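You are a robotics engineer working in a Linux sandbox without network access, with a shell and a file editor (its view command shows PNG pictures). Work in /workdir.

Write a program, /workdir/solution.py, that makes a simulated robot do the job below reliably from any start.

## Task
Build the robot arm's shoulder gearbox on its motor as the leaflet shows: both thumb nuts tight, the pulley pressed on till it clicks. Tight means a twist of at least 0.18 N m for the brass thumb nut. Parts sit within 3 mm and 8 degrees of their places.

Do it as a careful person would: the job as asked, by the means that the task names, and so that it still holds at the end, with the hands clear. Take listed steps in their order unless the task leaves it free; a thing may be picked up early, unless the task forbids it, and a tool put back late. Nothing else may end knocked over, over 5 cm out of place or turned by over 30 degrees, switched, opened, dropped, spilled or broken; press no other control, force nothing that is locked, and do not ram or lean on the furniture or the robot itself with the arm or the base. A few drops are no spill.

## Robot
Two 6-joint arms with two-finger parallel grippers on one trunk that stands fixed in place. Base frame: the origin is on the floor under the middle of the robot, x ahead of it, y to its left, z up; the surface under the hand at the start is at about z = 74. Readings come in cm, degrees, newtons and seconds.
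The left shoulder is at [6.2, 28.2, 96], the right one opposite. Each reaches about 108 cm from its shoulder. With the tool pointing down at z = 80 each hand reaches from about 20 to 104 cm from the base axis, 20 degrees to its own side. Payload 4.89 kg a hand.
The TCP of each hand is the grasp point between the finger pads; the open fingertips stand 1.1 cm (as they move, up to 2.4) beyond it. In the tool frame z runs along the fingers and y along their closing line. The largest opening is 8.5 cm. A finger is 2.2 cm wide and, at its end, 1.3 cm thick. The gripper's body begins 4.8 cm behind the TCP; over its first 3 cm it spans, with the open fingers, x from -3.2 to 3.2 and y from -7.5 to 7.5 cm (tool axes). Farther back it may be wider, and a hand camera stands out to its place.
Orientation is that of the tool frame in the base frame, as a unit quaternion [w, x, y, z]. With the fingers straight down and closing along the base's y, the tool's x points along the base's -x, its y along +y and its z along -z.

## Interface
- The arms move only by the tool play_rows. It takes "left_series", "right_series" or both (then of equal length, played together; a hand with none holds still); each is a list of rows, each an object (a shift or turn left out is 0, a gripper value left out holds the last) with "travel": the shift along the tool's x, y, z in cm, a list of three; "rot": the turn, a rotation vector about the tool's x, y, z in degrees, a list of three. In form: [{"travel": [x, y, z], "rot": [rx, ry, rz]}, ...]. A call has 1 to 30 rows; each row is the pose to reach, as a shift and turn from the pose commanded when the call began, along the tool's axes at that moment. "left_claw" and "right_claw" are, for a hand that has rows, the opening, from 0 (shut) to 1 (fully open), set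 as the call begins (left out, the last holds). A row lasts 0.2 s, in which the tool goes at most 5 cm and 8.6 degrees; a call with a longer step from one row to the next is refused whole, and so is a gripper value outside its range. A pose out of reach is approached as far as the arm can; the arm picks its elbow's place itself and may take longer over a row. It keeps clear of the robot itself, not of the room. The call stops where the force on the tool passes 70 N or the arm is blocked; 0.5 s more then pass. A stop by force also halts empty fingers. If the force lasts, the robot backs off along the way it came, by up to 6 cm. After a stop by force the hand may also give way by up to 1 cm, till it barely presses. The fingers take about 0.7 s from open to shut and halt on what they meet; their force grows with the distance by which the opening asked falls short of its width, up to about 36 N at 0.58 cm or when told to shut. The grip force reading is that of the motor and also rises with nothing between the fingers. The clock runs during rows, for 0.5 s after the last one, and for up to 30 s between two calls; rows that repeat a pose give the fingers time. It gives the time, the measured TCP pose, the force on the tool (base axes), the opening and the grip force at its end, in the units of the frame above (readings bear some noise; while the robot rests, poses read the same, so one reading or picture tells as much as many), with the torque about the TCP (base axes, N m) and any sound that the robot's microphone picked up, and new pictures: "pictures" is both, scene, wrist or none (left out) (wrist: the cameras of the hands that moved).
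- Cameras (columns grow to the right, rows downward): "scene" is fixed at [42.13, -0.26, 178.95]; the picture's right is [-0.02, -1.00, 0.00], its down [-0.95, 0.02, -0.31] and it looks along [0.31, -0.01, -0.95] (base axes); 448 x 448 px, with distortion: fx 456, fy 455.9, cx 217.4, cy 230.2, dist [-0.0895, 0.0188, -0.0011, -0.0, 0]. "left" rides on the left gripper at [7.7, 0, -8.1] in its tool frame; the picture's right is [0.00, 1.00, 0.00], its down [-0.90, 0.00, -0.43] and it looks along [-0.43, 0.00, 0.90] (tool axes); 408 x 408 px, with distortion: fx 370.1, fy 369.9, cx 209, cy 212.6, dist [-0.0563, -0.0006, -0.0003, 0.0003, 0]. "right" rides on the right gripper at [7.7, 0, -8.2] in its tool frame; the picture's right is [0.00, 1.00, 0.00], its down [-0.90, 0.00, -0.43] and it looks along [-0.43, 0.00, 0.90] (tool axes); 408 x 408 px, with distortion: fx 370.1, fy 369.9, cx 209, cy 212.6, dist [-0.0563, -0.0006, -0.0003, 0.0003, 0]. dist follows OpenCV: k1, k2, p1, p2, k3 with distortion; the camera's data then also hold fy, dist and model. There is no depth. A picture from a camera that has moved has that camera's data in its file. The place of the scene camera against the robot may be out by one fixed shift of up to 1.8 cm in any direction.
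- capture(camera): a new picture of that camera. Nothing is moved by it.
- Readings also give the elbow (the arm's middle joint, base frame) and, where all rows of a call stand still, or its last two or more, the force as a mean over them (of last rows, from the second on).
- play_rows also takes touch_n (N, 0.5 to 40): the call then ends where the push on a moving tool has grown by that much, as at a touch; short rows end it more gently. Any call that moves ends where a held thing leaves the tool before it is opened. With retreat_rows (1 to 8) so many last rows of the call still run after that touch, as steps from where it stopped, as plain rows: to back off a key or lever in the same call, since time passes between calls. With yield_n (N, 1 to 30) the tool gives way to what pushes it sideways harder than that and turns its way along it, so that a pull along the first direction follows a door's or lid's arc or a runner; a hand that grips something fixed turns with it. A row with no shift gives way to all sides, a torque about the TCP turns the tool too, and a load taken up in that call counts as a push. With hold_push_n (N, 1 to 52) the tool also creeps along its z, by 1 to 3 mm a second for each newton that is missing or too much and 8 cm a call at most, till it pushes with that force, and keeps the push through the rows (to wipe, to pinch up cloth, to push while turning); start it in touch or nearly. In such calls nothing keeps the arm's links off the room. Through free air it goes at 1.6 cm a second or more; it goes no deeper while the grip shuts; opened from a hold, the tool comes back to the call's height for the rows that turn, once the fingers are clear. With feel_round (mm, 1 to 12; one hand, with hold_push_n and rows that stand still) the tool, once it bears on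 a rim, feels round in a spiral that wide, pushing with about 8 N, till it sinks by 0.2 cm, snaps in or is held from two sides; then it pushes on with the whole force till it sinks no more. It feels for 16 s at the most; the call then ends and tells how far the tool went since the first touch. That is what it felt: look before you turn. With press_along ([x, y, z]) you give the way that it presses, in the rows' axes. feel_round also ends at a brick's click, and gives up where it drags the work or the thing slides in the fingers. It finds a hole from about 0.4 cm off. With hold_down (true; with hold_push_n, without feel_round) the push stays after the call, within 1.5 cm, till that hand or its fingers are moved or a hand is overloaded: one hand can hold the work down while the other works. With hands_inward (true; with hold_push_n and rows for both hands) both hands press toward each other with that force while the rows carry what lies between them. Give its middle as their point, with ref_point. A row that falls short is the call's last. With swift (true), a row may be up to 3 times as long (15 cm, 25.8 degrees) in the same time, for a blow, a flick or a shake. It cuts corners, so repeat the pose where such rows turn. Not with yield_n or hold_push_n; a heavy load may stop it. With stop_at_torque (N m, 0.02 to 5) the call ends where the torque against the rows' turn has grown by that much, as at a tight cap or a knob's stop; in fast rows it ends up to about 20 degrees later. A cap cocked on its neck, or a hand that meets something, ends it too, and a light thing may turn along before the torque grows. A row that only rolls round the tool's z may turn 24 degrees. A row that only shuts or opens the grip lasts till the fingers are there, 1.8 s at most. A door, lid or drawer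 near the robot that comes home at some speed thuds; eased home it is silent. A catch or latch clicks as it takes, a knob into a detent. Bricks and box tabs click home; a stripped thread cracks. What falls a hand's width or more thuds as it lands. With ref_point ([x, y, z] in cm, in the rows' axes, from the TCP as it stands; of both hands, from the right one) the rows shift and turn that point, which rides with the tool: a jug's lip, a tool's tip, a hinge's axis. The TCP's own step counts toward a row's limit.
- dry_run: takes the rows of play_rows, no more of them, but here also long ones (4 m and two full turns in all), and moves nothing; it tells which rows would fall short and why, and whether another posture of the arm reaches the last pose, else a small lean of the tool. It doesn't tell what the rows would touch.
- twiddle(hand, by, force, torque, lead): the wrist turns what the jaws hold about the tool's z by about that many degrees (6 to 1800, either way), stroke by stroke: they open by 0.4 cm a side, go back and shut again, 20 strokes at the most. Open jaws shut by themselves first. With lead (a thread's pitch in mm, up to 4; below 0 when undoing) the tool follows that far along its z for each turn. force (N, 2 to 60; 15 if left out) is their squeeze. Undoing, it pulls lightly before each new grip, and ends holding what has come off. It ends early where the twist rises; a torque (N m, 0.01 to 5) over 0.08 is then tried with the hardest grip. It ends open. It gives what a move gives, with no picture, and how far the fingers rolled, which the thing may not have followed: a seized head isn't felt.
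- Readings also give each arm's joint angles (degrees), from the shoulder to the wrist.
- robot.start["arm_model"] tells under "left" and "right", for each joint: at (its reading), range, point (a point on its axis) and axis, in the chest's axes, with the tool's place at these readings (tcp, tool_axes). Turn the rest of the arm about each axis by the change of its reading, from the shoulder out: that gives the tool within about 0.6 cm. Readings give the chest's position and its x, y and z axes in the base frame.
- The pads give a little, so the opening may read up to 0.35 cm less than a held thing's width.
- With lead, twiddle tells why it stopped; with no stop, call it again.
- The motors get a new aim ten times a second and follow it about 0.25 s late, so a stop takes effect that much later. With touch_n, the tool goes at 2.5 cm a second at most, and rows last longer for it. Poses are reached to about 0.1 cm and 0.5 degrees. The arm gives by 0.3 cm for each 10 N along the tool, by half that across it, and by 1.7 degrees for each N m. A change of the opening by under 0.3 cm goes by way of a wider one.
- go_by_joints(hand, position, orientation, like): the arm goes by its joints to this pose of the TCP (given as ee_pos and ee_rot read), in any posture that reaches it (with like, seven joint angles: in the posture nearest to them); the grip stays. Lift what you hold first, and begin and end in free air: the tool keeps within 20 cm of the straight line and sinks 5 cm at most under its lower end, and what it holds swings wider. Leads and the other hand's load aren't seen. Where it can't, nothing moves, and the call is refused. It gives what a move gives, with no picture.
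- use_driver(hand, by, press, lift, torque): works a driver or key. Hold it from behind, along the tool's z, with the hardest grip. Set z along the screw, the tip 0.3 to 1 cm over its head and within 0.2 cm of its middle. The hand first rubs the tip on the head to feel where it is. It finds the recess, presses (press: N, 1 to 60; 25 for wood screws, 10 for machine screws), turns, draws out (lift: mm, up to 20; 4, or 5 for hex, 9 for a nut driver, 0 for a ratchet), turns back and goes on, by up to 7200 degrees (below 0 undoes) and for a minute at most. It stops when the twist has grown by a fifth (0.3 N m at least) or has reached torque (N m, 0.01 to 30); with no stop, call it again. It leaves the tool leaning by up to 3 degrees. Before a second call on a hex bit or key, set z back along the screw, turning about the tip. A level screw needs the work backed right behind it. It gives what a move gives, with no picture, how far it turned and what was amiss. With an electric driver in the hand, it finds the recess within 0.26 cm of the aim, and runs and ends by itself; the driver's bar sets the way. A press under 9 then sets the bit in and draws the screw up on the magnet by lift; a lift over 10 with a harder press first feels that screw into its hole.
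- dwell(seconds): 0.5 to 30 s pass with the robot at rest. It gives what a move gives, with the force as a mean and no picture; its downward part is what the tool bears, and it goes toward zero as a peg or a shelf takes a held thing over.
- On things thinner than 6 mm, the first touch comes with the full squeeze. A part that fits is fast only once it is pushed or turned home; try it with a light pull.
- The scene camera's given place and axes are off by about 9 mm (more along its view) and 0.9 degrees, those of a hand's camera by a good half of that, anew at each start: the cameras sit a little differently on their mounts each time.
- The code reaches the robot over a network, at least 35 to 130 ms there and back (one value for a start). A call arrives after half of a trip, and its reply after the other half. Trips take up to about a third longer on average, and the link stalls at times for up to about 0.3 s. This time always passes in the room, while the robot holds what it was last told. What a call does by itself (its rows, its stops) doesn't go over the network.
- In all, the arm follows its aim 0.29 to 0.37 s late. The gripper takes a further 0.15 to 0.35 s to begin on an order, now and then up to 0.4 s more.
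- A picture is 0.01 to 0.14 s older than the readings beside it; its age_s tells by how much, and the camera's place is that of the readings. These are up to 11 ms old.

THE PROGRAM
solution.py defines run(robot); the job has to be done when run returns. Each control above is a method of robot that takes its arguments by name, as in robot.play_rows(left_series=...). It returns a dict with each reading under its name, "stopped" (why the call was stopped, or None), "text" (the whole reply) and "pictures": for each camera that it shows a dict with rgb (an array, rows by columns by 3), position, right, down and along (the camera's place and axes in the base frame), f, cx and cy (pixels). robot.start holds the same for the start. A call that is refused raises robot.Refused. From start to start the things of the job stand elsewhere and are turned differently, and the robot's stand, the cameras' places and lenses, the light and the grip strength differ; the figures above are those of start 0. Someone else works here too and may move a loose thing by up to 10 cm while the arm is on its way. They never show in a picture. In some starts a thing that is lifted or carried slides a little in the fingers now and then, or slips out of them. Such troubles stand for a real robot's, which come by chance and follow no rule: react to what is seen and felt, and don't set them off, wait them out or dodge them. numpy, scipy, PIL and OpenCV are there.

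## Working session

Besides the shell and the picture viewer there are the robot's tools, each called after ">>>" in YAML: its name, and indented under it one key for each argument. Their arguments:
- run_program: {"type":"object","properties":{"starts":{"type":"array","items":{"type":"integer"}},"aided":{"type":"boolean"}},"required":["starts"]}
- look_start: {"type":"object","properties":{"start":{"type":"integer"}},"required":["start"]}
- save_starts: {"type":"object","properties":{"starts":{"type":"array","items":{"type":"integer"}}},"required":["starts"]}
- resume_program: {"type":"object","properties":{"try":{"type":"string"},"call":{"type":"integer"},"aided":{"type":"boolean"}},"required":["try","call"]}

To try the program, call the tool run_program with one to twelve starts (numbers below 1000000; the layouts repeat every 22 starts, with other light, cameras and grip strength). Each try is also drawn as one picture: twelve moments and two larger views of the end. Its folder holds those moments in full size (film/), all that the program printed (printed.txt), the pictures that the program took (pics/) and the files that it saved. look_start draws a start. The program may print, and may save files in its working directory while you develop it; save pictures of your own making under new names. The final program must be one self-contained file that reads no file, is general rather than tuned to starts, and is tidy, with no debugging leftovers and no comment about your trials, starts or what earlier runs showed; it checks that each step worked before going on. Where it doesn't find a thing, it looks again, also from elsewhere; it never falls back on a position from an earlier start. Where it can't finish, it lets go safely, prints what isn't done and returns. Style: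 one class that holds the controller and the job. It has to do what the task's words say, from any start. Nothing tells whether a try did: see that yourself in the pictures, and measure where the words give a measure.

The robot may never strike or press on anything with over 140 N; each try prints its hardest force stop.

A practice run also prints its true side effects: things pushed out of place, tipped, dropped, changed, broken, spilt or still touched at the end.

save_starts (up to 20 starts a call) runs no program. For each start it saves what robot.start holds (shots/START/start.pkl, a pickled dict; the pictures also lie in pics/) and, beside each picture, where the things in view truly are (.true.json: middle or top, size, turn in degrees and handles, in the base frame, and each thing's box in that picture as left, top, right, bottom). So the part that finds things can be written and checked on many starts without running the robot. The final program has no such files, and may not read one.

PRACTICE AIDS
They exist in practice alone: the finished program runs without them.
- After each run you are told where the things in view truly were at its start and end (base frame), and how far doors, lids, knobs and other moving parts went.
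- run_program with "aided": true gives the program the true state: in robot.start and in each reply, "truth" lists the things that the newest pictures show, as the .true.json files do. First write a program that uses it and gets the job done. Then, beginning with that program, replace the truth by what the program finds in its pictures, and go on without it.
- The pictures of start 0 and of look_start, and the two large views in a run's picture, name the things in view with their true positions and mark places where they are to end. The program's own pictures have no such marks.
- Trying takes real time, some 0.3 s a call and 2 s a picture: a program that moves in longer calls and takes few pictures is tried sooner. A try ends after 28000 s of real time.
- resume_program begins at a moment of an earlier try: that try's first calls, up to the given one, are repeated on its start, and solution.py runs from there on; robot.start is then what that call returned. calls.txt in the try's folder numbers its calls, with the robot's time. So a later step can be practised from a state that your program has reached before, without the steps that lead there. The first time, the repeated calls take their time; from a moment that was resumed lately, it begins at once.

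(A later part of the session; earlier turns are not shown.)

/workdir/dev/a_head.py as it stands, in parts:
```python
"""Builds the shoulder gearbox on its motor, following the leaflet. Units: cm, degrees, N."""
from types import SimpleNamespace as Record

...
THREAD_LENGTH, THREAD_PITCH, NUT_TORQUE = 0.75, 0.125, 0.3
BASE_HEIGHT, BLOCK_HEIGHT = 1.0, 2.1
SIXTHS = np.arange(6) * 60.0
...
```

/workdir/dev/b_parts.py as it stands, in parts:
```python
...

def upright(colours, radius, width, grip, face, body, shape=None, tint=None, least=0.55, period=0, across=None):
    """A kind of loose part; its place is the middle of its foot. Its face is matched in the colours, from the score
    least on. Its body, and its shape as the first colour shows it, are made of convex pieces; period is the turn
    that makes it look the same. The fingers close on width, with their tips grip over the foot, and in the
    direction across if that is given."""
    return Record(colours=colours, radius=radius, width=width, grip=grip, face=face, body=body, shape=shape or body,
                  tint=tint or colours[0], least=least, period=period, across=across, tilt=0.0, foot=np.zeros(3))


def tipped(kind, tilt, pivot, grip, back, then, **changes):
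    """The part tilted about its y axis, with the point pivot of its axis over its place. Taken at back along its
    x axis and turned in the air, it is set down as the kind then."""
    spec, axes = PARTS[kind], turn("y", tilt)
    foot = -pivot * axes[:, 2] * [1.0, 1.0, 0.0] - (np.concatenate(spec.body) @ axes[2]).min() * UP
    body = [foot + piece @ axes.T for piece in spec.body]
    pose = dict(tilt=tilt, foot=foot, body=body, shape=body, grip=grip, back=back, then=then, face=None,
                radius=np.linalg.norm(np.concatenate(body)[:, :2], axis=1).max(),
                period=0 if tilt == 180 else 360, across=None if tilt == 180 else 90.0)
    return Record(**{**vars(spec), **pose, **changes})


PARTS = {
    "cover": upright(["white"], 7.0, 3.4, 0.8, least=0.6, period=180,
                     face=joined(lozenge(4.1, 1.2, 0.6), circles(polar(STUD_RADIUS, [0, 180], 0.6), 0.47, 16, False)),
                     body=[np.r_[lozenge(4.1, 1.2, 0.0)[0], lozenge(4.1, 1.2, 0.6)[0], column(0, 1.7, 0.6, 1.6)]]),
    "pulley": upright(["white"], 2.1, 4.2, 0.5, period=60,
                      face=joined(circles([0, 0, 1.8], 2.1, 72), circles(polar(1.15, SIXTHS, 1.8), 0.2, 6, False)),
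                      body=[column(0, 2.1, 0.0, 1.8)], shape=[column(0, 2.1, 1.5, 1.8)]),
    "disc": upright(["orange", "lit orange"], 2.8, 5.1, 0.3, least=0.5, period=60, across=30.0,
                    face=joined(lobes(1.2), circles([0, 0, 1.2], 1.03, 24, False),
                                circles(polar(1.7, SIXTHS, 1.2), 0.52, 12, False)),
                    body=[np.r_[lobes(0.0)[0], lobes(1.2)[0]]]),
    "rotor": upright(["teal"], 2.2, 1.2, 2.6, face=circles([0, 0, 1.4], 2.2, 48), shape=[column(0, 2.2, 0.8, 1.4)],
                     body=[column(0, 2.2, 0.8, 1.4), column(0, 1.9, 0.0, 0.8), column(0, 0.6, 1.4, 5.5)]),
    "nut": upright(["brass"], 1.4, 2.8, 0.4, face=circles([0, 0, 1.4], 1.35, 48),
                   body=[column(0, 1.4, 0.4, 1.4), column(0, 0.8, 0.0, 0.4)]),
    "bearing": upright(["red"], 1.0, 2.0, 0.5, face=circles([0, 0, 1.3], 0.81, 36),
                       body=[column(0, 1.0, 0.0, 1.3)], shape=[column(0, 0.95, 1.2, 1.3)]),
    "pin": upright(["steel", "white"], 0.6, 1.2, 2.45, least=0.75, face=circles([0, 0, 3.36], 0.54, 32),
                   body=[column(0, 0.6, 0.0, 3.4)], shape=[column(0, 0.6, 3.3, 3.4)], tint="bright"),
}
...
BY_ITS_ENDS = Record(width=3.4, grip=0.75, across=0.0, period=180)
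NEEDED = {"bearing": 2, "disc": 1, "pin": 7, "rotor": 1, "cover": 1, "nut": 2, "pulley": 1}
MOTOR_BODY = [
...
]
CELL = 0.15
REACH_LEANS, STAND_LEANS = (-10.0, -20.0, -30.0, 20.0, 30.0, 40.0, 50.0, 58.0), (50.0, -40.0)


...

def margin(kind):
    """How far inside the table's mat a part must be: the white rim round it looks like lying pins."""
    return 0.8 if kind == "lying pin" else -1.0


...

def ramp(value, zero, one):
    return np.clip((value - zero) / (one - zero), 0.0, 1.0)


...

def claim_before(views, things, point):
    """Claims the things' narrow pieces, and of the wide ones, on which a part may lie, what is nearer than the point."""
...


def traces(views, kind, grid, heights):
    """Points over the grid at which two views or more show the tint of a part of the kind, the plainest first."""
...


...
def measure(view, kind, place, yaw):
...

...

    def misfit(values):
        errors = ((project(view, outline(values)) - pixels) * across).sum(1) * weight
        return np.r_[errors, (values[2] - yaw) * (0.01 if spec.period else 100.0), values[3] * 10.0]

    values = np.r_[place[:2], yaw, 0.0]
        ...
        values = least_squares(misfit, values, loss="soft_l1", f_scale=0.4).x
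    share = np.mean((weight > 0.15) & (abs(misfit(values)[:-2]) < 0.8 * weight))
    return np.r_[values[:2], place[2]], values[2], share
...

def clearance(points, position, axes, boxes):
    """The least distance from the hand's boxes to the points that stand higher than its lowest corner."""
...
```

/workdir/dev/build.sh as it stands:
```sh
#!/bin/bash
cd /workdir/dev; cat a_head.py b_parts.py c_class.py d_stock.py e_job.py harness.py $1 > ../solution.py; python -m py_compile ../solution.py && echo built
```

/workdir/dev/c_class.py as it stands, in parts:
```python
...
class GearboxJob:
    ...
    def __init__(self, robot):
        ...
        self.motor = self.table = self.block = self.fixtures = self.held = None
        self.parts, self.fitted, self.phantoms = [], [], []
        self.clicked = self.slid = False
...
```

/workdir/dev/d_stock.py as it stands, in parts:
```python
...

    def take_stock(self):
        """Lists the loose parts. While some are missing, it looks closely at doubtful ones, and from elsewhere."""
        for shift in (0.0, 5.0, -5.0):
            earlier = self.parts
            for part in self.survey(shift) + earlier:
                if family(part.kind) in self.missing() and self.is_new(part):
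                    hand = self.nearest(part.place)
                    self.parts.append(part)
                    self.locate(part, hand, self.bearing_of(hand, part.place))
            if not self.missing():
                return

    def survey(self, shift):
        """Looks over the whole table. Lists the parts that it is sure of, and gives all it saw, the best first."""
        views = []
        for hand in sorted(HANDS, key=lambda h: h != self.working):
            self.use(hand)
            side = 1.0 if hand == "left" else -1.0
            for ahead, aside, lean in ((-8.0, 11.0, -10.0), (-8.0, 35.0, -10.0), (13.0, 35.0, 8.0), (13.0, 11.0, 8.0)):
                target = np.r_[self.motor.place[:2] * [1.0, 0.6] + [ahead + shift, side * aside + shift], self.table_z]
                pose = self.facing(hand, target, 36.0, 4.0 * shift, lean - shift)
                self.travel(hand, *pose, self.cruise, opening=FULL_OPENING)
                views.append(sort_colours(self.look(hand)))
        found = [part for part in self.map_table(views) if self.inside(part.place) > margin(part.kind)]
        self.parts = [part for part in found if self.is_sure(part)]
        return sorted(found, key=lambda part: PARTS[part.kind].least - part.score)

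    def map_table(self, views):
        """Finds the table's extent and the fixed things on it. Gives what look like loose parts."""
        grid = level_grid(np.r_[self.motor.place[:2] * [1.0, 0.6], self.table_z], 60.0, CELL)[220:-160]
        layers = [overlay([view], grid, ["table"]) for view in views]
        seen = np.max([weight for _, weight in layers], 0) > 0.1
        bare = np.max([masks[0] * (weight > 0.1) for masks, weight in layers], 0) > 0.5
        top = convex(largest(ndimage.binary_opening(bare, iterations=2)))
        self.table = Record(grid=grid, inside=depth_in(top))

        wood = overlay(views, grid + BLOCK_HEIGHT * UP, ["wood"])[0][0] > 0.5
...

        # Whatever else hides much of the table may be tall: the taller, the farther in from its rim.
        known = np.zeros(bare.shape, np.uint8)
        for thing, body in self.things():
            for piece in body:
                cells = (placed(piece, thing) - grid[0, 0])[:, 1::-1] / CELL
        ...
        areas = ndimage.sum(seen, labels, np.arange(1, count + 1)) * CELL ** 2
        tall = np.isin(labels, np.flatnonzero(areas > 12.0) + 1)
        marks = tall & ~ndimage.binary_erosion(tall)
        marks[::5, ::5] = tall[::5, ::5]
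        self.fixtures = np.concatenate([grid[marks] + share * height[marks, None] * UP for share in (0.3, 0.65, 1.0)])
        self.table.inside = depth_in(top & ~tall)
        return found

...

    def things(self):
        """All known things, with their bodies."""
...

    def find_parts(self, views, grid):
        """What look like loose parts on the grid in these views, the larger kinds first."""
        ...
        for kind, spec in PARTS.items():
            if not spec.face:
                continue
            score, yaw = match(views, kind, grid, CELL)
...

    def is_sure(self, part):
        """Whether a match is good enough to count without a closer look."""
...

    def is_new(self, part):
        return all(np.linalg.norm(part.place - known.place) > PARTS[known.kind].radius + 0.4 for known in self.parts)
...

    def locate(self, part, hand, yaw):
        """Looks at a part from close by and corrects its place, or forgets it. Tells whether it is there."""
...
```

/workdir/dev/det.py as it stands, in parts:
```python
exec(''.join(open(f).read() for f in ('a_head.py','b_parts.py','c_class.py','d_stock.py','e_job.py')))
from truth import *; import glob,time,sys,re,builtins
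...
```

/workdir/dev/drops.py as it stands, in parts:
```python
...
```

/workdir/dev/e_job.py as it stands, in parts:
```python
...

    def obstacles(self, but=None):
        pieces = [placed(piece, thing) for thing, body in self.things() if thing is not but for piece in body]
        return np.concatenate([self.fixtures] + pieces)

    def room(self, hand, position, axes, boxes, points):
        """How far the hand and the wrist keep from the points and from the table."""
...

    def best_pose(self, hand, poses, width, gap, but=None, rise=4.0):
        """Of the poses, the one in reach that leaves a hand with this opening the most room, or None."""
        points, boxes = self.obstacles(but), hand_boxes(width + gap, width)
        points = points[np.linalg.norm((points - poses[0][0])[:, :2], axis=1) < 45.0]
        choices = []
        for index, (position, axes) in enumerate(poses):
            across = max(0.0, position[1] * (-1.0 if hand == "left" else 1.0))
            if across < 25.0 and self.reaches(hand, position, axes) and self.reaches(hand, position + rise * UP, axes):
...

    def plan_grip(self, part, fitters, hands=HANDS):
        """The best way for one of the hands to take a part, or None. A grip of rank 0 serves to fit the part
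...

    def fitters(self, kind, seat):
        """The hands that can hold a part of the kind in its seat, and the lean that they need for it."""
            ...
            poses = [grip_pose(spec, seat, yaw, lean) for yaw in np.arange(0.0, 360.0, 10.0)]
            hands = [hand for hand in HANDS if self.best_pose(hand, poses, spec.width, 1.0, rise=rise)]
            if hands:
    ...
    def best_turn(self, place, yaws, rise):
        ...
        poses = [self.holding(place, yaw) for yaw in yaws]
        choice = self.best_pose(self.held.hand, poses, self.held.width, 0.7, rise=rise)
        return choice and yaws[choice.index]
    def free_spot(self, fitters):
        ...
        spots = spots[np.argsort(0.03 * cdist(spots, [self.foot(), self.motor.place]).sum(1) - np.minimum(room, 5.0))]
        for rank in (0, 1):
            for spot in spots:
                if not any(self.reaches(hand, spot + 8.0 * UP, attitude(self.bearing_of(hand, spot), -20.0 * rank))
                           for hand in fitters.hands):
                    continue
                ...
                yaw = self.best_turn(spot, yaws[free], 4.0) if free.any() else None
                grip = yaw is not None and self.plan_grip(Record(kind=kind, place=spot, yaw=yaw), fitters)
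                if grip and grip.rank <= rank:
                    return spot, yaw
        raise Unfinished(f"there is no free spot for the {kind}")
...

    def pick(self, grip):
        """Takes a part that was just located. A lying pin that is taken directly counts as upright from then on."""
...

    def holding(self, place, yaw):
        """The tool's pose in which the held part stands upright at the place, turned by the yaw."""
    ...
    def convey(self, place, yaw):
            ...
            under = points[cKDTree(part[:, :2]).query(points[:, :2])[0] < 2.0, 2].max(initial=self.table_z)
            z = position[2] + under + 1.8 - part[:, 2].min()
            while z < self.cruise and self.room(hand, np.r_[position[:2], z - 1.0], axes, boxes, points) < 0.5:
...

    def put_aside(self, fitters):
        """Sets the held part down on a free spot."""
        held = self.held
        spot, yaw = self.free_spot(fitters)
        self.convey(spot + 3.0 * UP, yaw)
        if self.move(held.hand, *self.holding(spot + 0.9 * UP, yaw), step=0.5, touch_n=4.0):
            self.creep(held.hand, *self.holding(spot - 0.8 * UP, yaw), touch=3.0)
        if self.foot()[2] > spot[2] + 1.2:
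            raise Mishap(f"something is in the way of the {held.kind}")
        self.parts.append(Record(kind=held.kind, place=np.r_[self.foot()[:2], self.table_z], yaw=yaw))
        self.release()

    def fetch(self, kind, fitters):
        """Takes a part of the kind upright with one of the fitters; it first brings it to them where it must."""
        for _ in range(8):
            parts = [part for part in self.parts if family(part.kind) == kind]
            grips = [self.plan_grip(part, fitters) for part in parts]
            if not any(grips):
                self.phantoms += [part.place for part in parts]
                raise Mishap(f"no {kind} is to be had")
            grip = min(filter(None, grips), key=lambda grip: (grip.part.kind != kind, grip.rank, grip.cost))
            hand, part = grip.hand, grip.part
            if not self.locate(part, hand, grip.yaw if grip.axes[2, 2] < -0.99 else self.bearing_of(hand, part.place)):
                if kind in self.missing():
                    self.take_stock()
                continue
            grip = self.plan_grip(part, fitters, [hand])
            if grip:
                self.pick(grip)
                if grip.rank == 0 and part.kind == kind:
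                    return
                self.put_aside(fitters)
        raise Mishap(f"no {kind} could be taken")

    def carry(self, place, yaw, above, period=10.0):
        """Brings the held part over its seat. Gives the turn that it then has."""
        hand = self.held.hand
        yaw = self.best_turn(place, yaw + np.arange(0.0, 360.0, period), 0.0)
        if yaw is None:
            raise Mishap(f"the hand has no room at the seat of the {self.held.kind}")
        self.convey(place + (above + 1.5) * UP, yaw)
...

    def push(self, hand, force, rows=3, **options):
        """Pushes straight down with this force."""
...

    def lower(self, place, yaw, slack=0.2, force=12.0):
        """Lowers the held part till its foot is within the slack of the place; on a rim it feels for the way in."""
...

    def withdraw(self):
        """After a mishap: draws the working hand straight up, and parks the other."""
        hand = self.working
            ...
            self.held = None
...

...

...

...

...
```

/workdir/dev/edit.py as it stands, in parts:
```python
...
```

```bash
cd /workdir/dev; cat > p1.py <<'E'
from edit import *
sub('a_head.py','BASE_HEIGHT, BLOCK_HEIGHT = 1.0, 2.1','BASE_HEIGHT, BLOCK_HEIGHT = 1.0, 1.5')
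B='b_parts.py'
between(B,'def upright(','NEEDED =','''def upright(colours, radius, width, grip, face, body, shape=None, tint=None, least=0.55, period=0, across=None):
    """A kind of loose part; its place is the middle of its foot. Its face is matched in the colours, from the score
    least on. Its body, and its shape as the tint shows it, are made of convex pieces; period is the turn that makes
    it look the same. The fingers close on width, with their tips grip over the foot and up to slack off its middle,
    and in the direction across if that is given."""
    return Record(colours=colours, radius=radius, width=width, grip=grip, face=face, body=body, shape=shape or body,
                  tint=tint or colours[0], least=least, period=period, across=across, slack=0.7,
                  tilt=0.0, foot=np.zeros(3))


def tipped(kind, tilt, pivot, grip, back, then, **changes):
    """The part tilted about its y axis, with the point pivot of its axis over its place. Taken at back along its
    x axis and turned in the air, it is set down as the kind then."""
    spec, axes = PARTS[kind], turn("y", tilt)
    foot = -pivot * axes[:, 2] * [1.0, 1.0, 0.0] - (np.concatenate(spec.body) @ axes[2]).min() * UP
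    body = [foot + piece @ axes.T for piece in spec.body]
    pose = dict(tilt=tilt, foot=foot, body=body, shape=body[:1], grip=grip, back=back, then=then, face=None,
                radius=np.linalg.norm(np.concatenate(body)[:, :2], axis=1).max(),
                period=0 if tilt == 180 else 360, across=None if tilt == 180 else 90.0)
    return Record(**{**vars(spec), **pose, **changes})


PARTS = {
    "cover": upright(["white"], 7.0, 3.4, 0.8, least=0.6, period=180,
                     face=joined(lozenge(4.1, 1.2, 0.6), circles(polar(STUD_RADIUS, [0, 180], 0.6), 0.47, 16, False)),
                     body=[np.r_[lozenge(4.1, 1.2, 0.0)[0], lozenge(4.1, 1.2, 0.6)[0]], column(0, 1.7, 0.6, 1.6)]),
    "pulley": upright(["white"], 2.1, 4.2, 0.5, period=60,
                      face=joined(circles([0, 0, 1.8], 2.1, 72), circles(polar(1.15, SIXTHS, 1.8), 0.2, 6, False)),
                      body=[column(0, 2.1, 0.0, 1.8)], shape=[column(0, 2.1, 1.5, 1.8)]),
    "disc": upright(["orange", "lit orange"], 2.8, 5.1, 0.3, least=0.5, period=60, across=30.0,
                    face=joined(lobes(1.2), circles([0, 0, 1.2], 1.03, 24, False),
                                circles(polar(1.7, SIXTHS, 1.2), 0.52, 12, False)),
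                    body=[np.r_[lobes(0.0)[0], lobes(1.2)[0]]]),
    "rotor": upright(["teal"], 2.2, 1.2, 2.6, face=circles([0, 0, 1.4], 2.2, 48), shape=[column(0, 2.2, 0.8, 1.4)],
                     body=[column(0, 2.2, 0.8, 1.4), column(0, 1.9, 0.0, 0.8), column(0, 0.6, 1.4, 5.5)]),
    "nut": upright(["brass"], 1.4, 2.8, 0.4, face=circles([0, 0, 1.4], 1.35, 48), shape=[column(0, 1.4, 1.2, 1.4)],
                   body=[column(0, 1.4, 0.4, 1.4), column(0, 0.8, 0.0, 0.4)]),
    "bearing": upright(["red"], 1.0, 2.0, 0.5, face=circles([0, 0, 1.3], 0.81, 36),
                       body=[column(0, 1.0, 0.0, 1.3)], shape=[column(0, 0.95, 1.2, 1.3)]),
    "pin": upright(["steel", "white"], 0.6, 1.2, 2.45, least=0.75, face=circles([0, 0, 3.36], 0.54, 32),
                   body=[column(0, 0.6, 0.0, 3.4)], shape=[column(0, 0.6, 3.3, 3.4)], tint="bright"),
}
PARTS.update({
    "lying pin": tipped("pin", 90, 1.7, 0.2, 0.7, "pin", colours=["steel"], least=0.55, period=180, slack=1.3,
                        face=bar(3.4, 0.95, 0.9), shape=[slab(3.3, 0.7, 0.9, 1.0)]),
    "lying bearing": tipped("bearing", 90, 0.65, 0.2, 0.9, "bearing", tint="bright", period=180,
                            shape=[slab(1.3, 1.1, 1.6, 1.7)]),
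    "lying nut": tipped("nut", 90, 0.9, 0.2, 0.7, "nut"),
    "lying pulley": tipped("pulley", 90, 0.9, 0.7, 0.7, "pulley", tint="bright"),
    "lying rotor": tipped("rotor", 113, 3.8, 0.2, 0.0, "rotor"),
    "leaning rotor": tipped("rotor", 57, 3.8, 2.0, 0.0, "rotor"),
    "inverted nut": tipped("nut", 180, 0.0, 0.2, 0.2, "lying nut", face=circles([0, 0, 1.0], 1.35, 48)),
    "inverted pulley": tipped("pulley", 180, 0.0, 0.2, 0.0, "lying pulley", face=circles([0, 0, 1.8], 2.1, 72)),
})
BY_ITS_ENDS = Record(width=3.4, grip=0.75, across=0.0, period=180, slack=0.7)
''')
sub(B,'''CELL = 0.15
REACH_LEANS, STAND_LEANS = (-10.0, -20.0, -30.0, 20.0, 30.0, 40.0, 50.0, 58.0), (50.0, -40.0)
''','''UNDER_PLATE = np.concatenate([lozenge(4.5, 1.3, z)[0] for z in np.arange(-5.4, -1.6, 0.8)])
CELL = 0.15
LEANS = (0.0, -10.0, -20.0, -30.0, 20.0, 30.0, 40.0, 50.0, 58.0)
''')
sub(B,'''def margin(kind):''','''def kinds_of(name):
    """The ways in which a part may lie that differ in their outline."""
    return [kind for kind, spec in PARTS.items() if family(kind) == name and spec.tilt != 180]


def margin(kind):''')
sub(B,'''def ramp(''','''def covers(piece, point):
    """Whether a convex piece lies over or under the point."""
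    hull = cv2.convexHull(piece[:, :2].astype(np.float32))
    return cv2.pointPolygonTest(hull, (float(point[0]), float(point[1])), False) > 0


def ramp(''')
between(B,'def claim_before(','def traces(','''def claim_narrow(views, things):
    """Claims of the things only the pieces on which no part can lie."""
    pieces = [placed(piece, thing) for thing, body in things for piece in body if np.ptp(piece[:, :2], axis=0).min() < 4.6]
    for view in views:
        view.unclaimed = view.clear * (1 - cv2.dilate(silhouette(view, pieces), np.ones((3, 3), np.uint8)))


def claim_nearer(views, pieces, point):
    """Claims what may hide the point."""
    for view in views:
        ray = unit(point - view.position)
        view.unclaimed *= 1 - silhouette(view, [piece[(piece - point) @ ray < -1.5] for piece in pieces])


''')
sub(B,'''        return np.r_[errors, (values[2] - yaw) * (0.01 if spec.period else 100.0), values[3] * 10.0]
''','''        return np.r_[errors, values[:2] - place[:2], (values[2] - yaw) * (0.01 if spec.period else 100.0), values[3] * 10.0]
''')
sub(B,'misfit(values)[:-2]','misfit(values)[:-4]')
sub(B,'''def clearance(''','''def is_inverted(view, part):
    """Whether a nut shows the edge of its hub, or a pulley the side without small holes."""
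    name = family(part.kind)
    radii = {"nut": 0.65, "pulley": 0.95}[name] + np.linspace(0.0, 0.4, 9)[:, None]
    shade = sample(view.rgb[..., 0], project(view, part.place + polar(radii, np.arange(72) * 5.0, height_of(name))))
    return (np.percentile(shade, 3) < 0.85 * np.median(shade)) == (name == "nut")


def clearance(''')
E
python p1.py; grep -n "claim_before" *.py
```

```text
p1.py:79:between(B,'def claim_before(','def traces(','''def claim_narrow(views, things):
t17.py:14:        claim_before(V,known(d,V[0]),guess)
t19.py:5:        V=[prep(v) for v in d['views']]; claim_before(V,known(d,V[0]),np.array(d['new'][0]['centre']))
```

```bash
cd /workdir/dev; cat > p2.py <<'E'
from edit import *
B,C,D,J='b_parts.py','c_class.py','d_stock.py','e_job.py'
sub(B,'''def upright(colours, radius, width, grip, face, body, shape=None, tint=None, least=0.55, period=0, across=None):''','''def upright(colours, radius, width, grip, face, body, **changes):''')
sub(B,'''    and in the direction across if that is given."""
    return Record(colours=colours, radius=radius, width=width, grip=grip, face=face, body=body, shape=shape or body,
                  tint=tint or colours[0], least=least, period=period, across=across, slack=0.7,
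                  tilt=0.0, foot=np.zeros(3))
''','''    in the direction across if that is given. It can slide so far down the fingers and still be held."""
    usual = dict(colours=colours, radius=radius, width=width, grip=grip, face=face, body=body, shape=body, tilt=0.0,
                 foot=np.zeros(3), tint=colours[0], least=0.55, period=0, across=None, slack=0.7, slide=0.8)
    return Record(**{**usual, **changes})
''')
sub(B,'''column(0, 1.9, 0.0, 0.8), column(0, 0.6, 1.4, 5.5)]),''','''column(0, 1.9, 0.0, 0.8), column(0, 0.6, 1.4, 5.5)], slide=2.7),''')
sub(B,'''the white rim round it looks like lying pins."""
    return 0.8 if kind == "lying pin" else -1.0''','''the white rim round it looks like pins."""
    return 0.8 if family(kind) == "pin" else -1.0''')
sub(C,'self.parts, self.fitted, self.phantoms = [], [], []','self.parts, self.fitted, self.setbacks = [], [], []')

between(D,'    def take_stock(','    def map_table(','''    def take_stock(self):
        """Lists the loose parts. While some are missing, it looks closely at what may be one, and from elsewhere."""
        for shift in (0.0, 5.0, -5.0):
            earlier, views = self.parts, self.survey(shift)
            found = [part for part in self.map_table(views) if self.inside(part.place) > margin(part.kind)]
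            found.sort(key=lambda part: PARTS[part.kind].least - part.score)
            self.parts = [part for part in found if self.is_sure(part)]
            self.verify([part for part in found + earlier if not self.setbacks_at(part.place)])
            if self.missing():
                self.verify(sorted(self.search_all(views) + found + earlier, key=lambda part: self.setbacks_at(part.place)))
            if not self.missing():
                return

    def verify(self, candidates):
        """Locates those of the candidates that would make up for missing parts, each place once."""
        first = len(self.setbacks)
        for part in candidates:
            if family(part.kind) in self.missing() and self.is_new(part) and not self.setbacks_at(part.place, first):
                self.locate(part)

    def survey(self, shift):
        """Pictures of the whole table."""
        views = []
        for hand in sorted(HANDS, key=lambda h: h != self.working):
            self.use(hand)
            side = 1.0 if hand == "left" else -1.0
            for ahead, aside, lean in ((-8.0, 11.0, -10.0), (-8.0, 35.0, -10.0), (13.0, 35.0, 8.0), (13.0, 11.0, 8.0)):
                target = np.r_[self.motor.place[:2] * [1.0, 0.6] + [ahead + shift, side * aside + shift], self.table_z]
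                pose = self.facing(hand, target, 36.0, 4.0 * shift, lean - shift)
                self.travel(hand, *pose, self.cruise, opening=FULL_OPENING)
                views.append(sort_colours(self.look(hand)))
        return views

''')
sub(D,'''        self.table = Record(grid=grid, inside=depth_in(top))
''','''        self.table = Record(grid=grid, inside=depth_in(top), tall=self.table.tall if self.table else top)
''')
sub(D,'''        # Whatever else hides much of the table may be tall: the taller, the farther in from its rim.
''','''        # Whatever else has always hidden much of the table may be tall: the taller, the farther in from its rim.
''')
between(D,"        for thing, body in self.things():\n            for piece in body:","        taken =",'''        for piece in self.pieces():
            cells = (piece - grid[0, 0])[:, 1::-1] / CELL
            cv2.fillConvexPoly(known, cv2.convexHull(cells.round().astype(np.int32)), 1)
''')
sub(D,'''        tall = np.isin(labels, np.flatnonzero(areas > 12.0) + 1)
''','''        tall = np.isin(labels, np.flatnonzero(areas > 12.0) + 1) & ndimage.binary_dilation(self.table.tall, iterations=20)
''')
sub(D,'''        self.table.inside = depth_in(top & ~tall)
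''','''        self.table.inside, self.table.tall = depth_in(top & ~tall), tall
''')
between(D,'    def things(','    def find_parts(','''    def pieces(self, but=None):
        """The convex pieces of all known things."""
        things = [(self.motor, MOTOR_BODY), (self.block, self.block.body)]
        things += [(part, PARTS[part.kind].body) for part in self.parts + self.fitted if part is not but]
        return [placed(piece, thing) for thing, body in things for piece in body]

    def support(self, place):
        """The height of the surface on which a part at about this place lies."""
        tops = [piece[:, 2].max() for piece in self.pieces() if covers(piece, place)]
        return min(tops or [self.table_z], key=lambda top: abs(top - place[2]))

''')
sub(D,'''            if not spec.face:
                continue''','''            if not spec.face or spec.tilt == 180:
                continue''')
between(D,'    def is_sure(','    def is_new(','''    def claim_known(self, views, point=None):
        """Claims anew what is known and can't bear a part; with a point, also what may hide that."""
        pieces = self.pieces()
        shut_out = [piece for piece in pieces if np.ptp(piece[:, :2], axis=0).min() < 4.6]
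        shut_out += [placed(piece, part) for part in self.parts for piece in PARTS[part.kind].body]
        for view in views:
            nearer = [] if point is None else [piece[(piece - point) @ unit(point - view.position) < -1.5] for piece in pieces]
            view.unclaimed = view.clear * (1 - cv2.dilate(silhouette(view, shut_out + nearer), np.ones((3, 3), np.uint8)))

    def search(self, views, names, grid, heights):
        """What look like parts of these names, however they lie and at any of the heights over the grid."""
        found = []
        for kind in (kind for name in names for kind in kinds_of(name)):
            self.claim_known(views)
            for point in [point for point in traces(views, kind, grid, heights) if self.inside(point) > 0.8][:3]:
                self.claim_known(views, point)
                found.append(fit_shape(views, kind, point))
        return found

    def search_all(self, views):
        """Searches the views of the table, and new ones of the motor, for the missing parts; the likeliest first."""
        found = self.search(views, self.missing(), self.table.grid[::2, ::2], np.arange(0.5, 5.0, 0.6))
        found += self.search(self.look_round(self.on_motor(z=-4.0), 33.0), self.missing(),
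                             level_grid(self.on_motor(z=-PLATE_HEIGHT), 12.0, 0.25), np.arange(0.5, 14.0, 0.5))
        return sorted((part for part in found if part.score > 0.2), key=lambda part: -part.score)[:6]

    def setbacks_at(self, place, first=0):
        """How often a look or a grip has failed near the place."""
        return sum(np.linalg.norm(place - other) < 1.5 for other in self.setbacks[first:])

    def is_sure(self, part):
        """Whether a match is good enough to count without a closer look."""
        return (part.kind != "lying pin" and part.score > PARTS[part.kind].least + 0.15
                and self.inside(part.place) > 2.0 and not self.setbacks_at(part.place))

''')
between(D,'    def locate(',None,'''    def locate(self, part, grip=None):
        """Looks at a part from close by and lists it as it is seen, or forgets it. Gives what it lists."""
        self.forget(part)
        seen = self.close_up(part, grip) or self.examine(part)
        if not seen:
            self.setbacks.append(part.place)
        return seen

    def close_up(self, part, grip):
        """Lists a part, and new neighbours, if one picture shows it plainly on the table. Its place is then exact."""
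        if not PARTS[part.kind].face or not part.place[2] == self.support(part.place) == self.table_z:
            return None
        hand = grip.hand if grip else self.nearest(part.place)
        self.use(hand)
        heading = self.bearing_of(hand, part.place)
        yaw = grip.yaw if grip and grip.axes[2, 2] < -0.99 else heading
        for back in np.arange(0.0, 20.0):
            position = part.place + 15.5 * UP - polar(back, heading)
            axes = attitude(heading if back else yaw, -back)
            if self.reaches(hand, position, axes):
                break
        self.travel(hand, position, axes, self.cruise, opening=FULL_OPENING)
        view = sort_colours(self.look(hand))
        claim([view], self.block, self.block.body[:2])
        seen = sight(view, part.kind, part.place, 1.5)
        if family(part.kind) in ("nut", "pulley"):
            seen = sight(view, "inverted " * is_inverted(view, seen) + family(part.kind), seen.place, 0.6)
        if seen.score < 0.75 or (seen.share < 0.55 and part.kind != "lying pin") or not self.is_new(seen):
            return None
        seen.exact = True
        self.parts.append(seen)
        for other in self.find_parts([view], level_grid(seen.place, 13.0, CELL)):
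            if self.is_sure(other) and self.is_new(other):
                self.parts.append(other)
        return seen

    def examine(self, part):
        """Lists a part if pictures from all round show it about its place, in whatever way and at whatever height."""
        name, middle = family(part.kind), placed(np.concatenate(PARTS[part.kind].shape), part).mean(0)
        grid, heights = level_grid(middle, PARTS[name].radius + 3.0, 0.25), np.arange(-3.0, 3.1, 0.5)
        views = self.look_round(middle, 27.0)
        found = self.search(views, [name], grid, heights[middle[2] + heights > self.table_z]) if len(views) > 1 else []
        seen = max(found, key=lambda part: part.score, default=None)
        if not seen or seen.score < 0.45:
            return None
        level = self.support(seen.place)
        seen.place[2] = level if abs(level - seen.place[2]) < 0.45 else max(seen.place[2], self.table_z)
        seen.exact = False
        self.parts.append(seen)
        return seen
''')
between(B,'def claim_narrow(','def traces(','')
sub(B,'''    return (np.percentile(shade, 3) < 0.85 * np.median(shade)) == (name == "nut")''','''    return bool(np.percentile(shade, 3) < 0.85 * np.median(shade)) == (name == "nut")''')

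between(J,'    def obstacles(','    def room(','''    def obstacles(self, but=None):
        """Points on everything that a hand must keep clear of, and that it could not rise past."""
        return np.concatenate([self.fixtures, placed(UNDER_PLATE, self.motor)] + self.pieces(but))

''')
sub(J,'''    def best_pose(self, hand, poses, width, gap, but=None, rise=4.0):
        """Of the poses, the one in reach that leaves a hand with this opening the most room, or None."""
        points, boxes = self.obstacles(but), hand_boxes(width + gap, width)
        points = points[np.linalg.norm((points - poses[0][0])[:, :2], axis=1) < 45.0]
        choices = []
        for index, (position, axes) in enumerate(poses):
''','''    def best_pose(self, hands, poses, width, gap, points, rise=4.0):
        """Of the hands and the poses in their reach, the choice that keeps farthest from the points, or None."""
        boxes, choices = hand_boxes(width + gap, width), []
        points = points[np.linalg.norm((points - poses[0][0])[:, :2], axis=1) < 45.0]
        for hand, (index, (position, axes)) in product(hands, enumerate(poses)):
''')
sub('a_head.py','from types import','from itertools import product\nfrom types import')
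between(J,'    def plan_grip(','    def fitters(','''    def plan_grip(self, part, fitters, ranks=None):
        """The best way to take a part, or None. A grip of rank 0 serves to fit the part or to tip it;
        any other only to bring it to a better place."""
        spec = PARTS[part.kind]
        body, plate = placed(np.concatenate(spec.body), part), placed(UNDER_PLATE, self.motor)
        if body[:, 2].max() < self.motor.place[2] and any(covers(plate, point) for point in body):
            return None
        if spec.tilt:
            half = (spec.tilt - PARTS[spec.then].tilt) / 2
            ways = [(HANDS, spec, (half + 5.0, 5.0 - half), (spec.back,)), (HANDS, spec, (0.0,), (0.0,))]
        else:
            ways = [(fitters.hands, spec, leans, (0.0,)) for leans in ((fitters.lean,), LEANS[:3])]
        holds = [spec, BY_ITS_ENDS] if part.kind == "lying pin" else [spec]
        ways += [(HANDS, hold, leans, (0.0,)) for leans in ((0.0,), LEANS) for hold in holds]
        ways += [(HANDS, hold, LEANS, (hold.slack, -hold.slack)) for hold in holds]
        for rank, (hands, hold, leans, shifts) in enumerate(ways[:ranks]):
            sides = np.arange(0.0, 360.0, 10.0)
            if hold.across is not None:
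                sides = part.yaw + hold.across - 90.0 + np.arange(0.0, 360.0, min(hold.period, 180) if rank else hold.period)
            poses = [grip_pose(hold, part.place + polar(shift, side), side + 180.0 * (lean < 0), lean)
                     for lean, side, shift in product(leans, sides, shifts)]
            grip = self.best_pose(hands, poses, hold.width, 2.0 if hold is BY_ITS_ENDS else 1.0, self.obstacles(part))
            if grip:
                grip.part, grip.hold, grip.rank = part, hold, rank
                return grip
        return None

''')
sub(J,"if self.best_pose(hand, poses, spec.width, 1.0, rise=rise)]","if self.best_pose([hand], poses, spec.width, 1.0, self.obstacles(), rise)]")
sub(J,"self.best_pose(self.held.hand, poses, self.held.width, 0.7, rise=rise)","self.best_pose([self.held.hand], poses, self.held.width, 0.7, self.obstacles(), rise)")
sub(J,'''        for rank in (0, 1):
            for spot in spots:
                if not any(self.reaches(hand, spot + 8.0 * UP, attitude(self.bearing_of(hand, spot), -20.0 * rank))
                           for hand in fitters.hands):''','''        for ranks, lean in ((1, 0.0), (2, -20.0)):
            for spot in spots:
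                if not any(self.reaches(hand, spot + 8.0 * UP, attitude(self.bearing_of(hand, spot), lean))
                           for hand in fitters.hands):''')
sub(J,'''                grip = yaw is not None and self.plan_grip(Record(kind=kind, place=spot, yaw=yaw), fitters)
                if grip and grip.rank <= rank:
''','''                if yaw is not None and self.plan_grip(Record(kind=kind, place=spot, yaw=yaw), fitters, ranks):
''')
between(J,'    def pick(','    def holding(','''    def reach_down(self, grip, above):
        """Comes down on a planned pose from this far above it. Tells how far over it a touch stopped the hand."""
        hand, start = grip.hand, grip.position + above * UP
        self.use(hand)
        self.travel(hand, np.r_[start[:2], max(start[2], self.aim[hand][0][2])], grip.axes,
                    self.cruise if grip.axes[2, 2] > -0.99 else 0.0, opening=grip.opening)
        self.set_opening(hand, grip.opening)
        self.move(hand, start, grip.axes, step=2.5)
        if (self.move(hand, grip.position + 0.4 * UP, grip.axes, step=0.5, touch_n=4.0)
                and self.creep(hand, grip.position, grip.axes)):
            return 0.0
        self.move(hand, self.aim[hand][0] + 0.2 * UP, grip.axes)
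        return max(self.aim[hand][0][2] - grip.position[2], 0.1)

    def pick(self, grip):
        """Takes a part that was just located. One that is to be tipped counts as its next kind from then on."""
        hand, part, spec = grip.hand, grip.part, PARTS[grip.part.kind]
        short = self.reach_down(grip, height_of(part.kind) - grip.hold.grip + (0.8 if part.exact else 2.0))
        if short < 1.5:
            self.set_opening(hand, 0.0)
        if abs(self.opening(hand) - grip.hold.width) > 0.4:
            self.set_opening(hand, grip.opening)
            self.setbacks.append(part.place)
            raise Mishap(f"the fingers missed the {part.kind}")
        tcp, axes = self.pose(hand)
        kind, foot, frame = part.kind, part.place, turn("z", part.yaw)
        if spec.tilt and grip.rank == 0:
            side = turn("z", np.degrees(np.arctan2(-axes[1, 2], -axes[0, 2])))
            kind, frame = spec.then, side @ turn("y", spec.tilt - PARTS[spec.then].tilt)
            foot = part.place + side @ spec.foot - frame @ PARTS[kind].foot
        self.held = Record(kind=kind, hand=hand, width=self.opening(hand), frame=axes.T @ frame,
                           offset=axes.T @ (foot - tcp) * [1.0, 0.0, 1.0],
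                           ready=part.exact and not (short or spec.tilt or grip.rank))
        if self.held.ready:
            self.held.as_taken = self.sight_held()
        self.forget(part)
        if not self.move(hand, self.aim[hand][0] + 2.0 * UP, step=0.5, touch_n=15.0):
            self.release()
            self.setbacks.append(part.place)
            raise Mishap(f"the {part.kind} is stuck")

    def drag(self, part):
        """Draws a part that can't be taken toward open space, with the shut fingertips on its top."""
        spec, points = PARTS[part.kind], self.obstacles(part)
        self.setbacks.append(part.place)
        body = placed(np.concatenate(spec.body), part)
        walls = cKDTree(points[points[:, 2] > part.place[2] + 0.3, :2])

        def space(shift):
            way = body + np.linspace(0.2, 1.0, 5)[:, None, None] * shift
            return np.log(np.clip(np.minimum(walls.query(way[..., :2])[0], self.inside(way)).min(1), 0.05, 3.0)).sum()

        top = body[body[:, 2] > body[:, 2].max() - 0.15].mean(0)
        poses = [grip_pose(Record(width=0.0, grip=-0.3), top + polar(shift, part.yaw), yaw, lean) for lean, yaw, shift
                 in product(LEANS, np.arange(0.0, 360.0, 30.0), (0.0, spec.slack, -spec.slack))]
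        # A part that can roll is drawn mainly along its axis.
        shifts = polar(1.0, np.arange(0.0, 360.0, 15.0)) * [4.0, 2.0 if spec.across == 90.0 else 4.0, 0.0]
        for shift in sorted(shifts @ turn("z", part.yaw).T, key=space, reverse=True)[:4]:
            touch = self.best_pose(HANDS, poses, 0.0, 0.0, np.r_[points, points - shift / 2, points - shift])
            if touch:
                self.reach_down(touch, 2.0)
                self.push(touch.hand, 3.0, 16, shift)
                self.move(touch.hand, self.aim[touch.hand][0] + 2.5 * UP, step=0.5)
                part.place = part.place + 0.7 * shift
                return
        raise Mishap(f"the {part.kind} can't be got at")

''')
sub(J,"z = position[2] + under + 1.8 - part[:, 2].min()","z = position[2] + under + 1.0 + PARTS[held.kind].slide - part[:, 2].min()")
between(J,'    def put_aside(','    def carry(','''    def put_aside(self, fitters):
        """Sets the held part down on a free spot, by touch."""
        held = self.held
        spot, yaw = self.free_spot(fitters)
        self.convey(spot + (2.0 + PARTS[held.kind].slide) * UP, yaw)
        if self.move(held.hand, *self.holding(spot + 0.9 * UP, yaw), step=0.3, touch_n=3.0):
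            self.creep(held.hand, *self.holding(spot - 1.6 * UP, yaw), touch=3.0)
        self.parts.append(Record(kind=held.kind, place=np.r_[self.foot()[:2], self.table_z], yaw=yaw))
        self.release()

    def choose(self, kind, fitters):
        """The part of the kind to take next, and a grip for it if there is one. What lies on something goes first."""
        def preference(pair):
            part, grip = pair
            ease = (part.kind != kind, grip.rank, grip.cost) if grip else (2,)
            return (-round(part.place[2] - self.table_z), *ease)

        pairs = [(part, self.plan_grip(part, fitters)) for part in self.parts if family(part.kind) == kind]
        if not pairs:
            raise Mishap(f"no {kind} is to be found")
        return min(pairs, key=preference)

    def fetch(self, kind, fitters):
        """Takes a part of the kind upright with one of the fitters. Where it must, it first draws the part
        into the open, tips it, or brings it to them."""
        for _ in range(12):
            part = self.locate(*self.choose(kind, fitters))
            if not part:
                self.take_stock()
                continue
            grip = self.plan_grip(part, fitters)
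            if not grip or self.setbacks_at(part.place) % 3 == 2:
                self.drag(part)
                continue
            self.pick(grip)
            if self.held.ready:
                return
            self.put_aside(fitters)
        raise Mishap(f"no {kind} could be taken")

''')
between(J,'    def push(','    def lower(','''    def push(self, hand, force, rows=3, shift=(0.0, 0.0, 0.0), **options):
        """Pushes straight down with this force, and meanwhile moves by the shift."""
        frame = self.aim[hand][1]
        options[hand + "_series"] = [{"travel": (frame.T @ shift * (row + 1) / rows).tolist()} for row in range(rows)]
        self.call(self.robot.play_rows, hand, hold_push_n=force, press_along=(-frame[2]).tolist(), **options)

''')
between(J,'    def withdraw(','    def recover(','''    def withdraw(self):
        """After a mishap: feels whether the working hand still holds its part, draws it up, and parks the other."""
        hand, held, self.held = self.working, self.held, None
        if held and self.opening(hand) < 0.4:
            self.set_opening(hand, held.width)
        elif held and self.opening(hand) < held.width + 0.4:
            self.held, held.width = held, self.opening(hand)
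        position = self.aim[hand][0]
        self.move(hand, position + 2.0 * UP, step=0.5)
        if not self.held:
            self.move(hand, np.r_[position[:2], max(position[2] + 2.0, self.cruise)])
        self.use(hand)

''')
sub(J,"        for _ in range(6):\n            try:","        for _ in range(10):\n            try:")
sub(J,'''        self.park(other)

    def insert_cover''','''        self.park(other)
        if best < 1.06:
            raise Mishap("the rotor's drive pins are not where they should be")

    def insert_cover''')
sub(J,'raise Unfinished("the nut could not be tightened")','raise Mishap("the nut could not be tightened")')
E
python p2.py; ./build.sh x9.py; grep -n "phantoms\|things()\|REACH_LEANS\|STAND_LEANS" [a-e]_*.py
```

```text
built
```

```bash
cd /workdir/dev; cat > p3.py <<'E'
from edit import *
between('d_stock.py','    def is_new(','    def forget(','''    def is_new(self, part):
        return not any(np.linalg.norm(part.place - known.place) < 1.0
                       or covers(placed(np.concatenate(PARTS[known.kind].body), known), part.place) for known in self.parts)

''')
E
python p3.py; cat > t17.py <<'E'
exec(open('drops.py').read())
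from multiprocessing import Pool
def true_part(t):
    k=next((k for k in NEEDED if k in t['name'].split()[-1]),None)
    if not k: return None
    c=np.array(t['centre']); tilt=t.get('tilt') or 0
    if 45<tilt<135 and k not in ('cover','disc'):
        kk='lying '+k; return Record(kind=kk,place=c-[0,0,height_of(kk)/2],yaw=t['yaw'],true=c)
    return Record(kind=k,place=c-[0,0,height_of(k)/2],yaw=t['yaw'],true=c)
def middle(b):
    s=PARTS[b.kind]; return placed(s.foot+turn('y',s.tilt)[:,2]*height_of(family(b.kind))/2,b)
def job(folder):
    S=[prep(v) for v in surveys(folder)[0]]; st,j=job_for(folder,S[0]); j.map_table(S); return j
def one(folder):
    j=job(folder); rng=np.random.default_rng(0); L=[]
    for d in drops(folder):
        if d['kind']=='end' or not d['new'] or d['new'][0]['centre'][2]<70: continue
        t=d['new'][0]; V=[prep(v) for v in d['views']]; c=np.array(t['centre']); t0=time.time()
        j.parts=[p for p in map(true_part,d['T']) if p and np.linalg.norm(p.true-c)>0.01]
        j.look_round=lambda *a: V
        allf=[]; s0=GearboxJob.search
        j.search=lambda *a: allf.extend(s0(j,*a)) or allf
        g=true_part(t); g.place=g.place+rng.normal(0,0.5,3)
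        b=j.examine(g); allf.sort(key=lambda p:-p.score)
        L.append(' '.join(map(str,(d['kind'],d['st'],'tilt',t['tilt'],'z',round(c[2]-74,1),'yaw',t['yaw'],'n',len(V),'|',*((b.kind,'err',middle(b)-c,'yaw',round(b.yaw)) if b else ('NONE',)),[(p.kind.split()[0],round(p.score,2)) for p in allf[:4]],round(time.time()-t0,1)))))
    return L
if __name__=='__main__':
    print('\n'.join(sorted(sum(Pool(10).map(one,sorted(glob.glob('../runs/024_start*'))),[]))))
E
OMP_NUM_THREADS=1 python t17.py; nproc; free -g
```

```text
Still running in the background as job /tmp/bash_jobs.1000/dcb57108e9ee (pid 7517).
```

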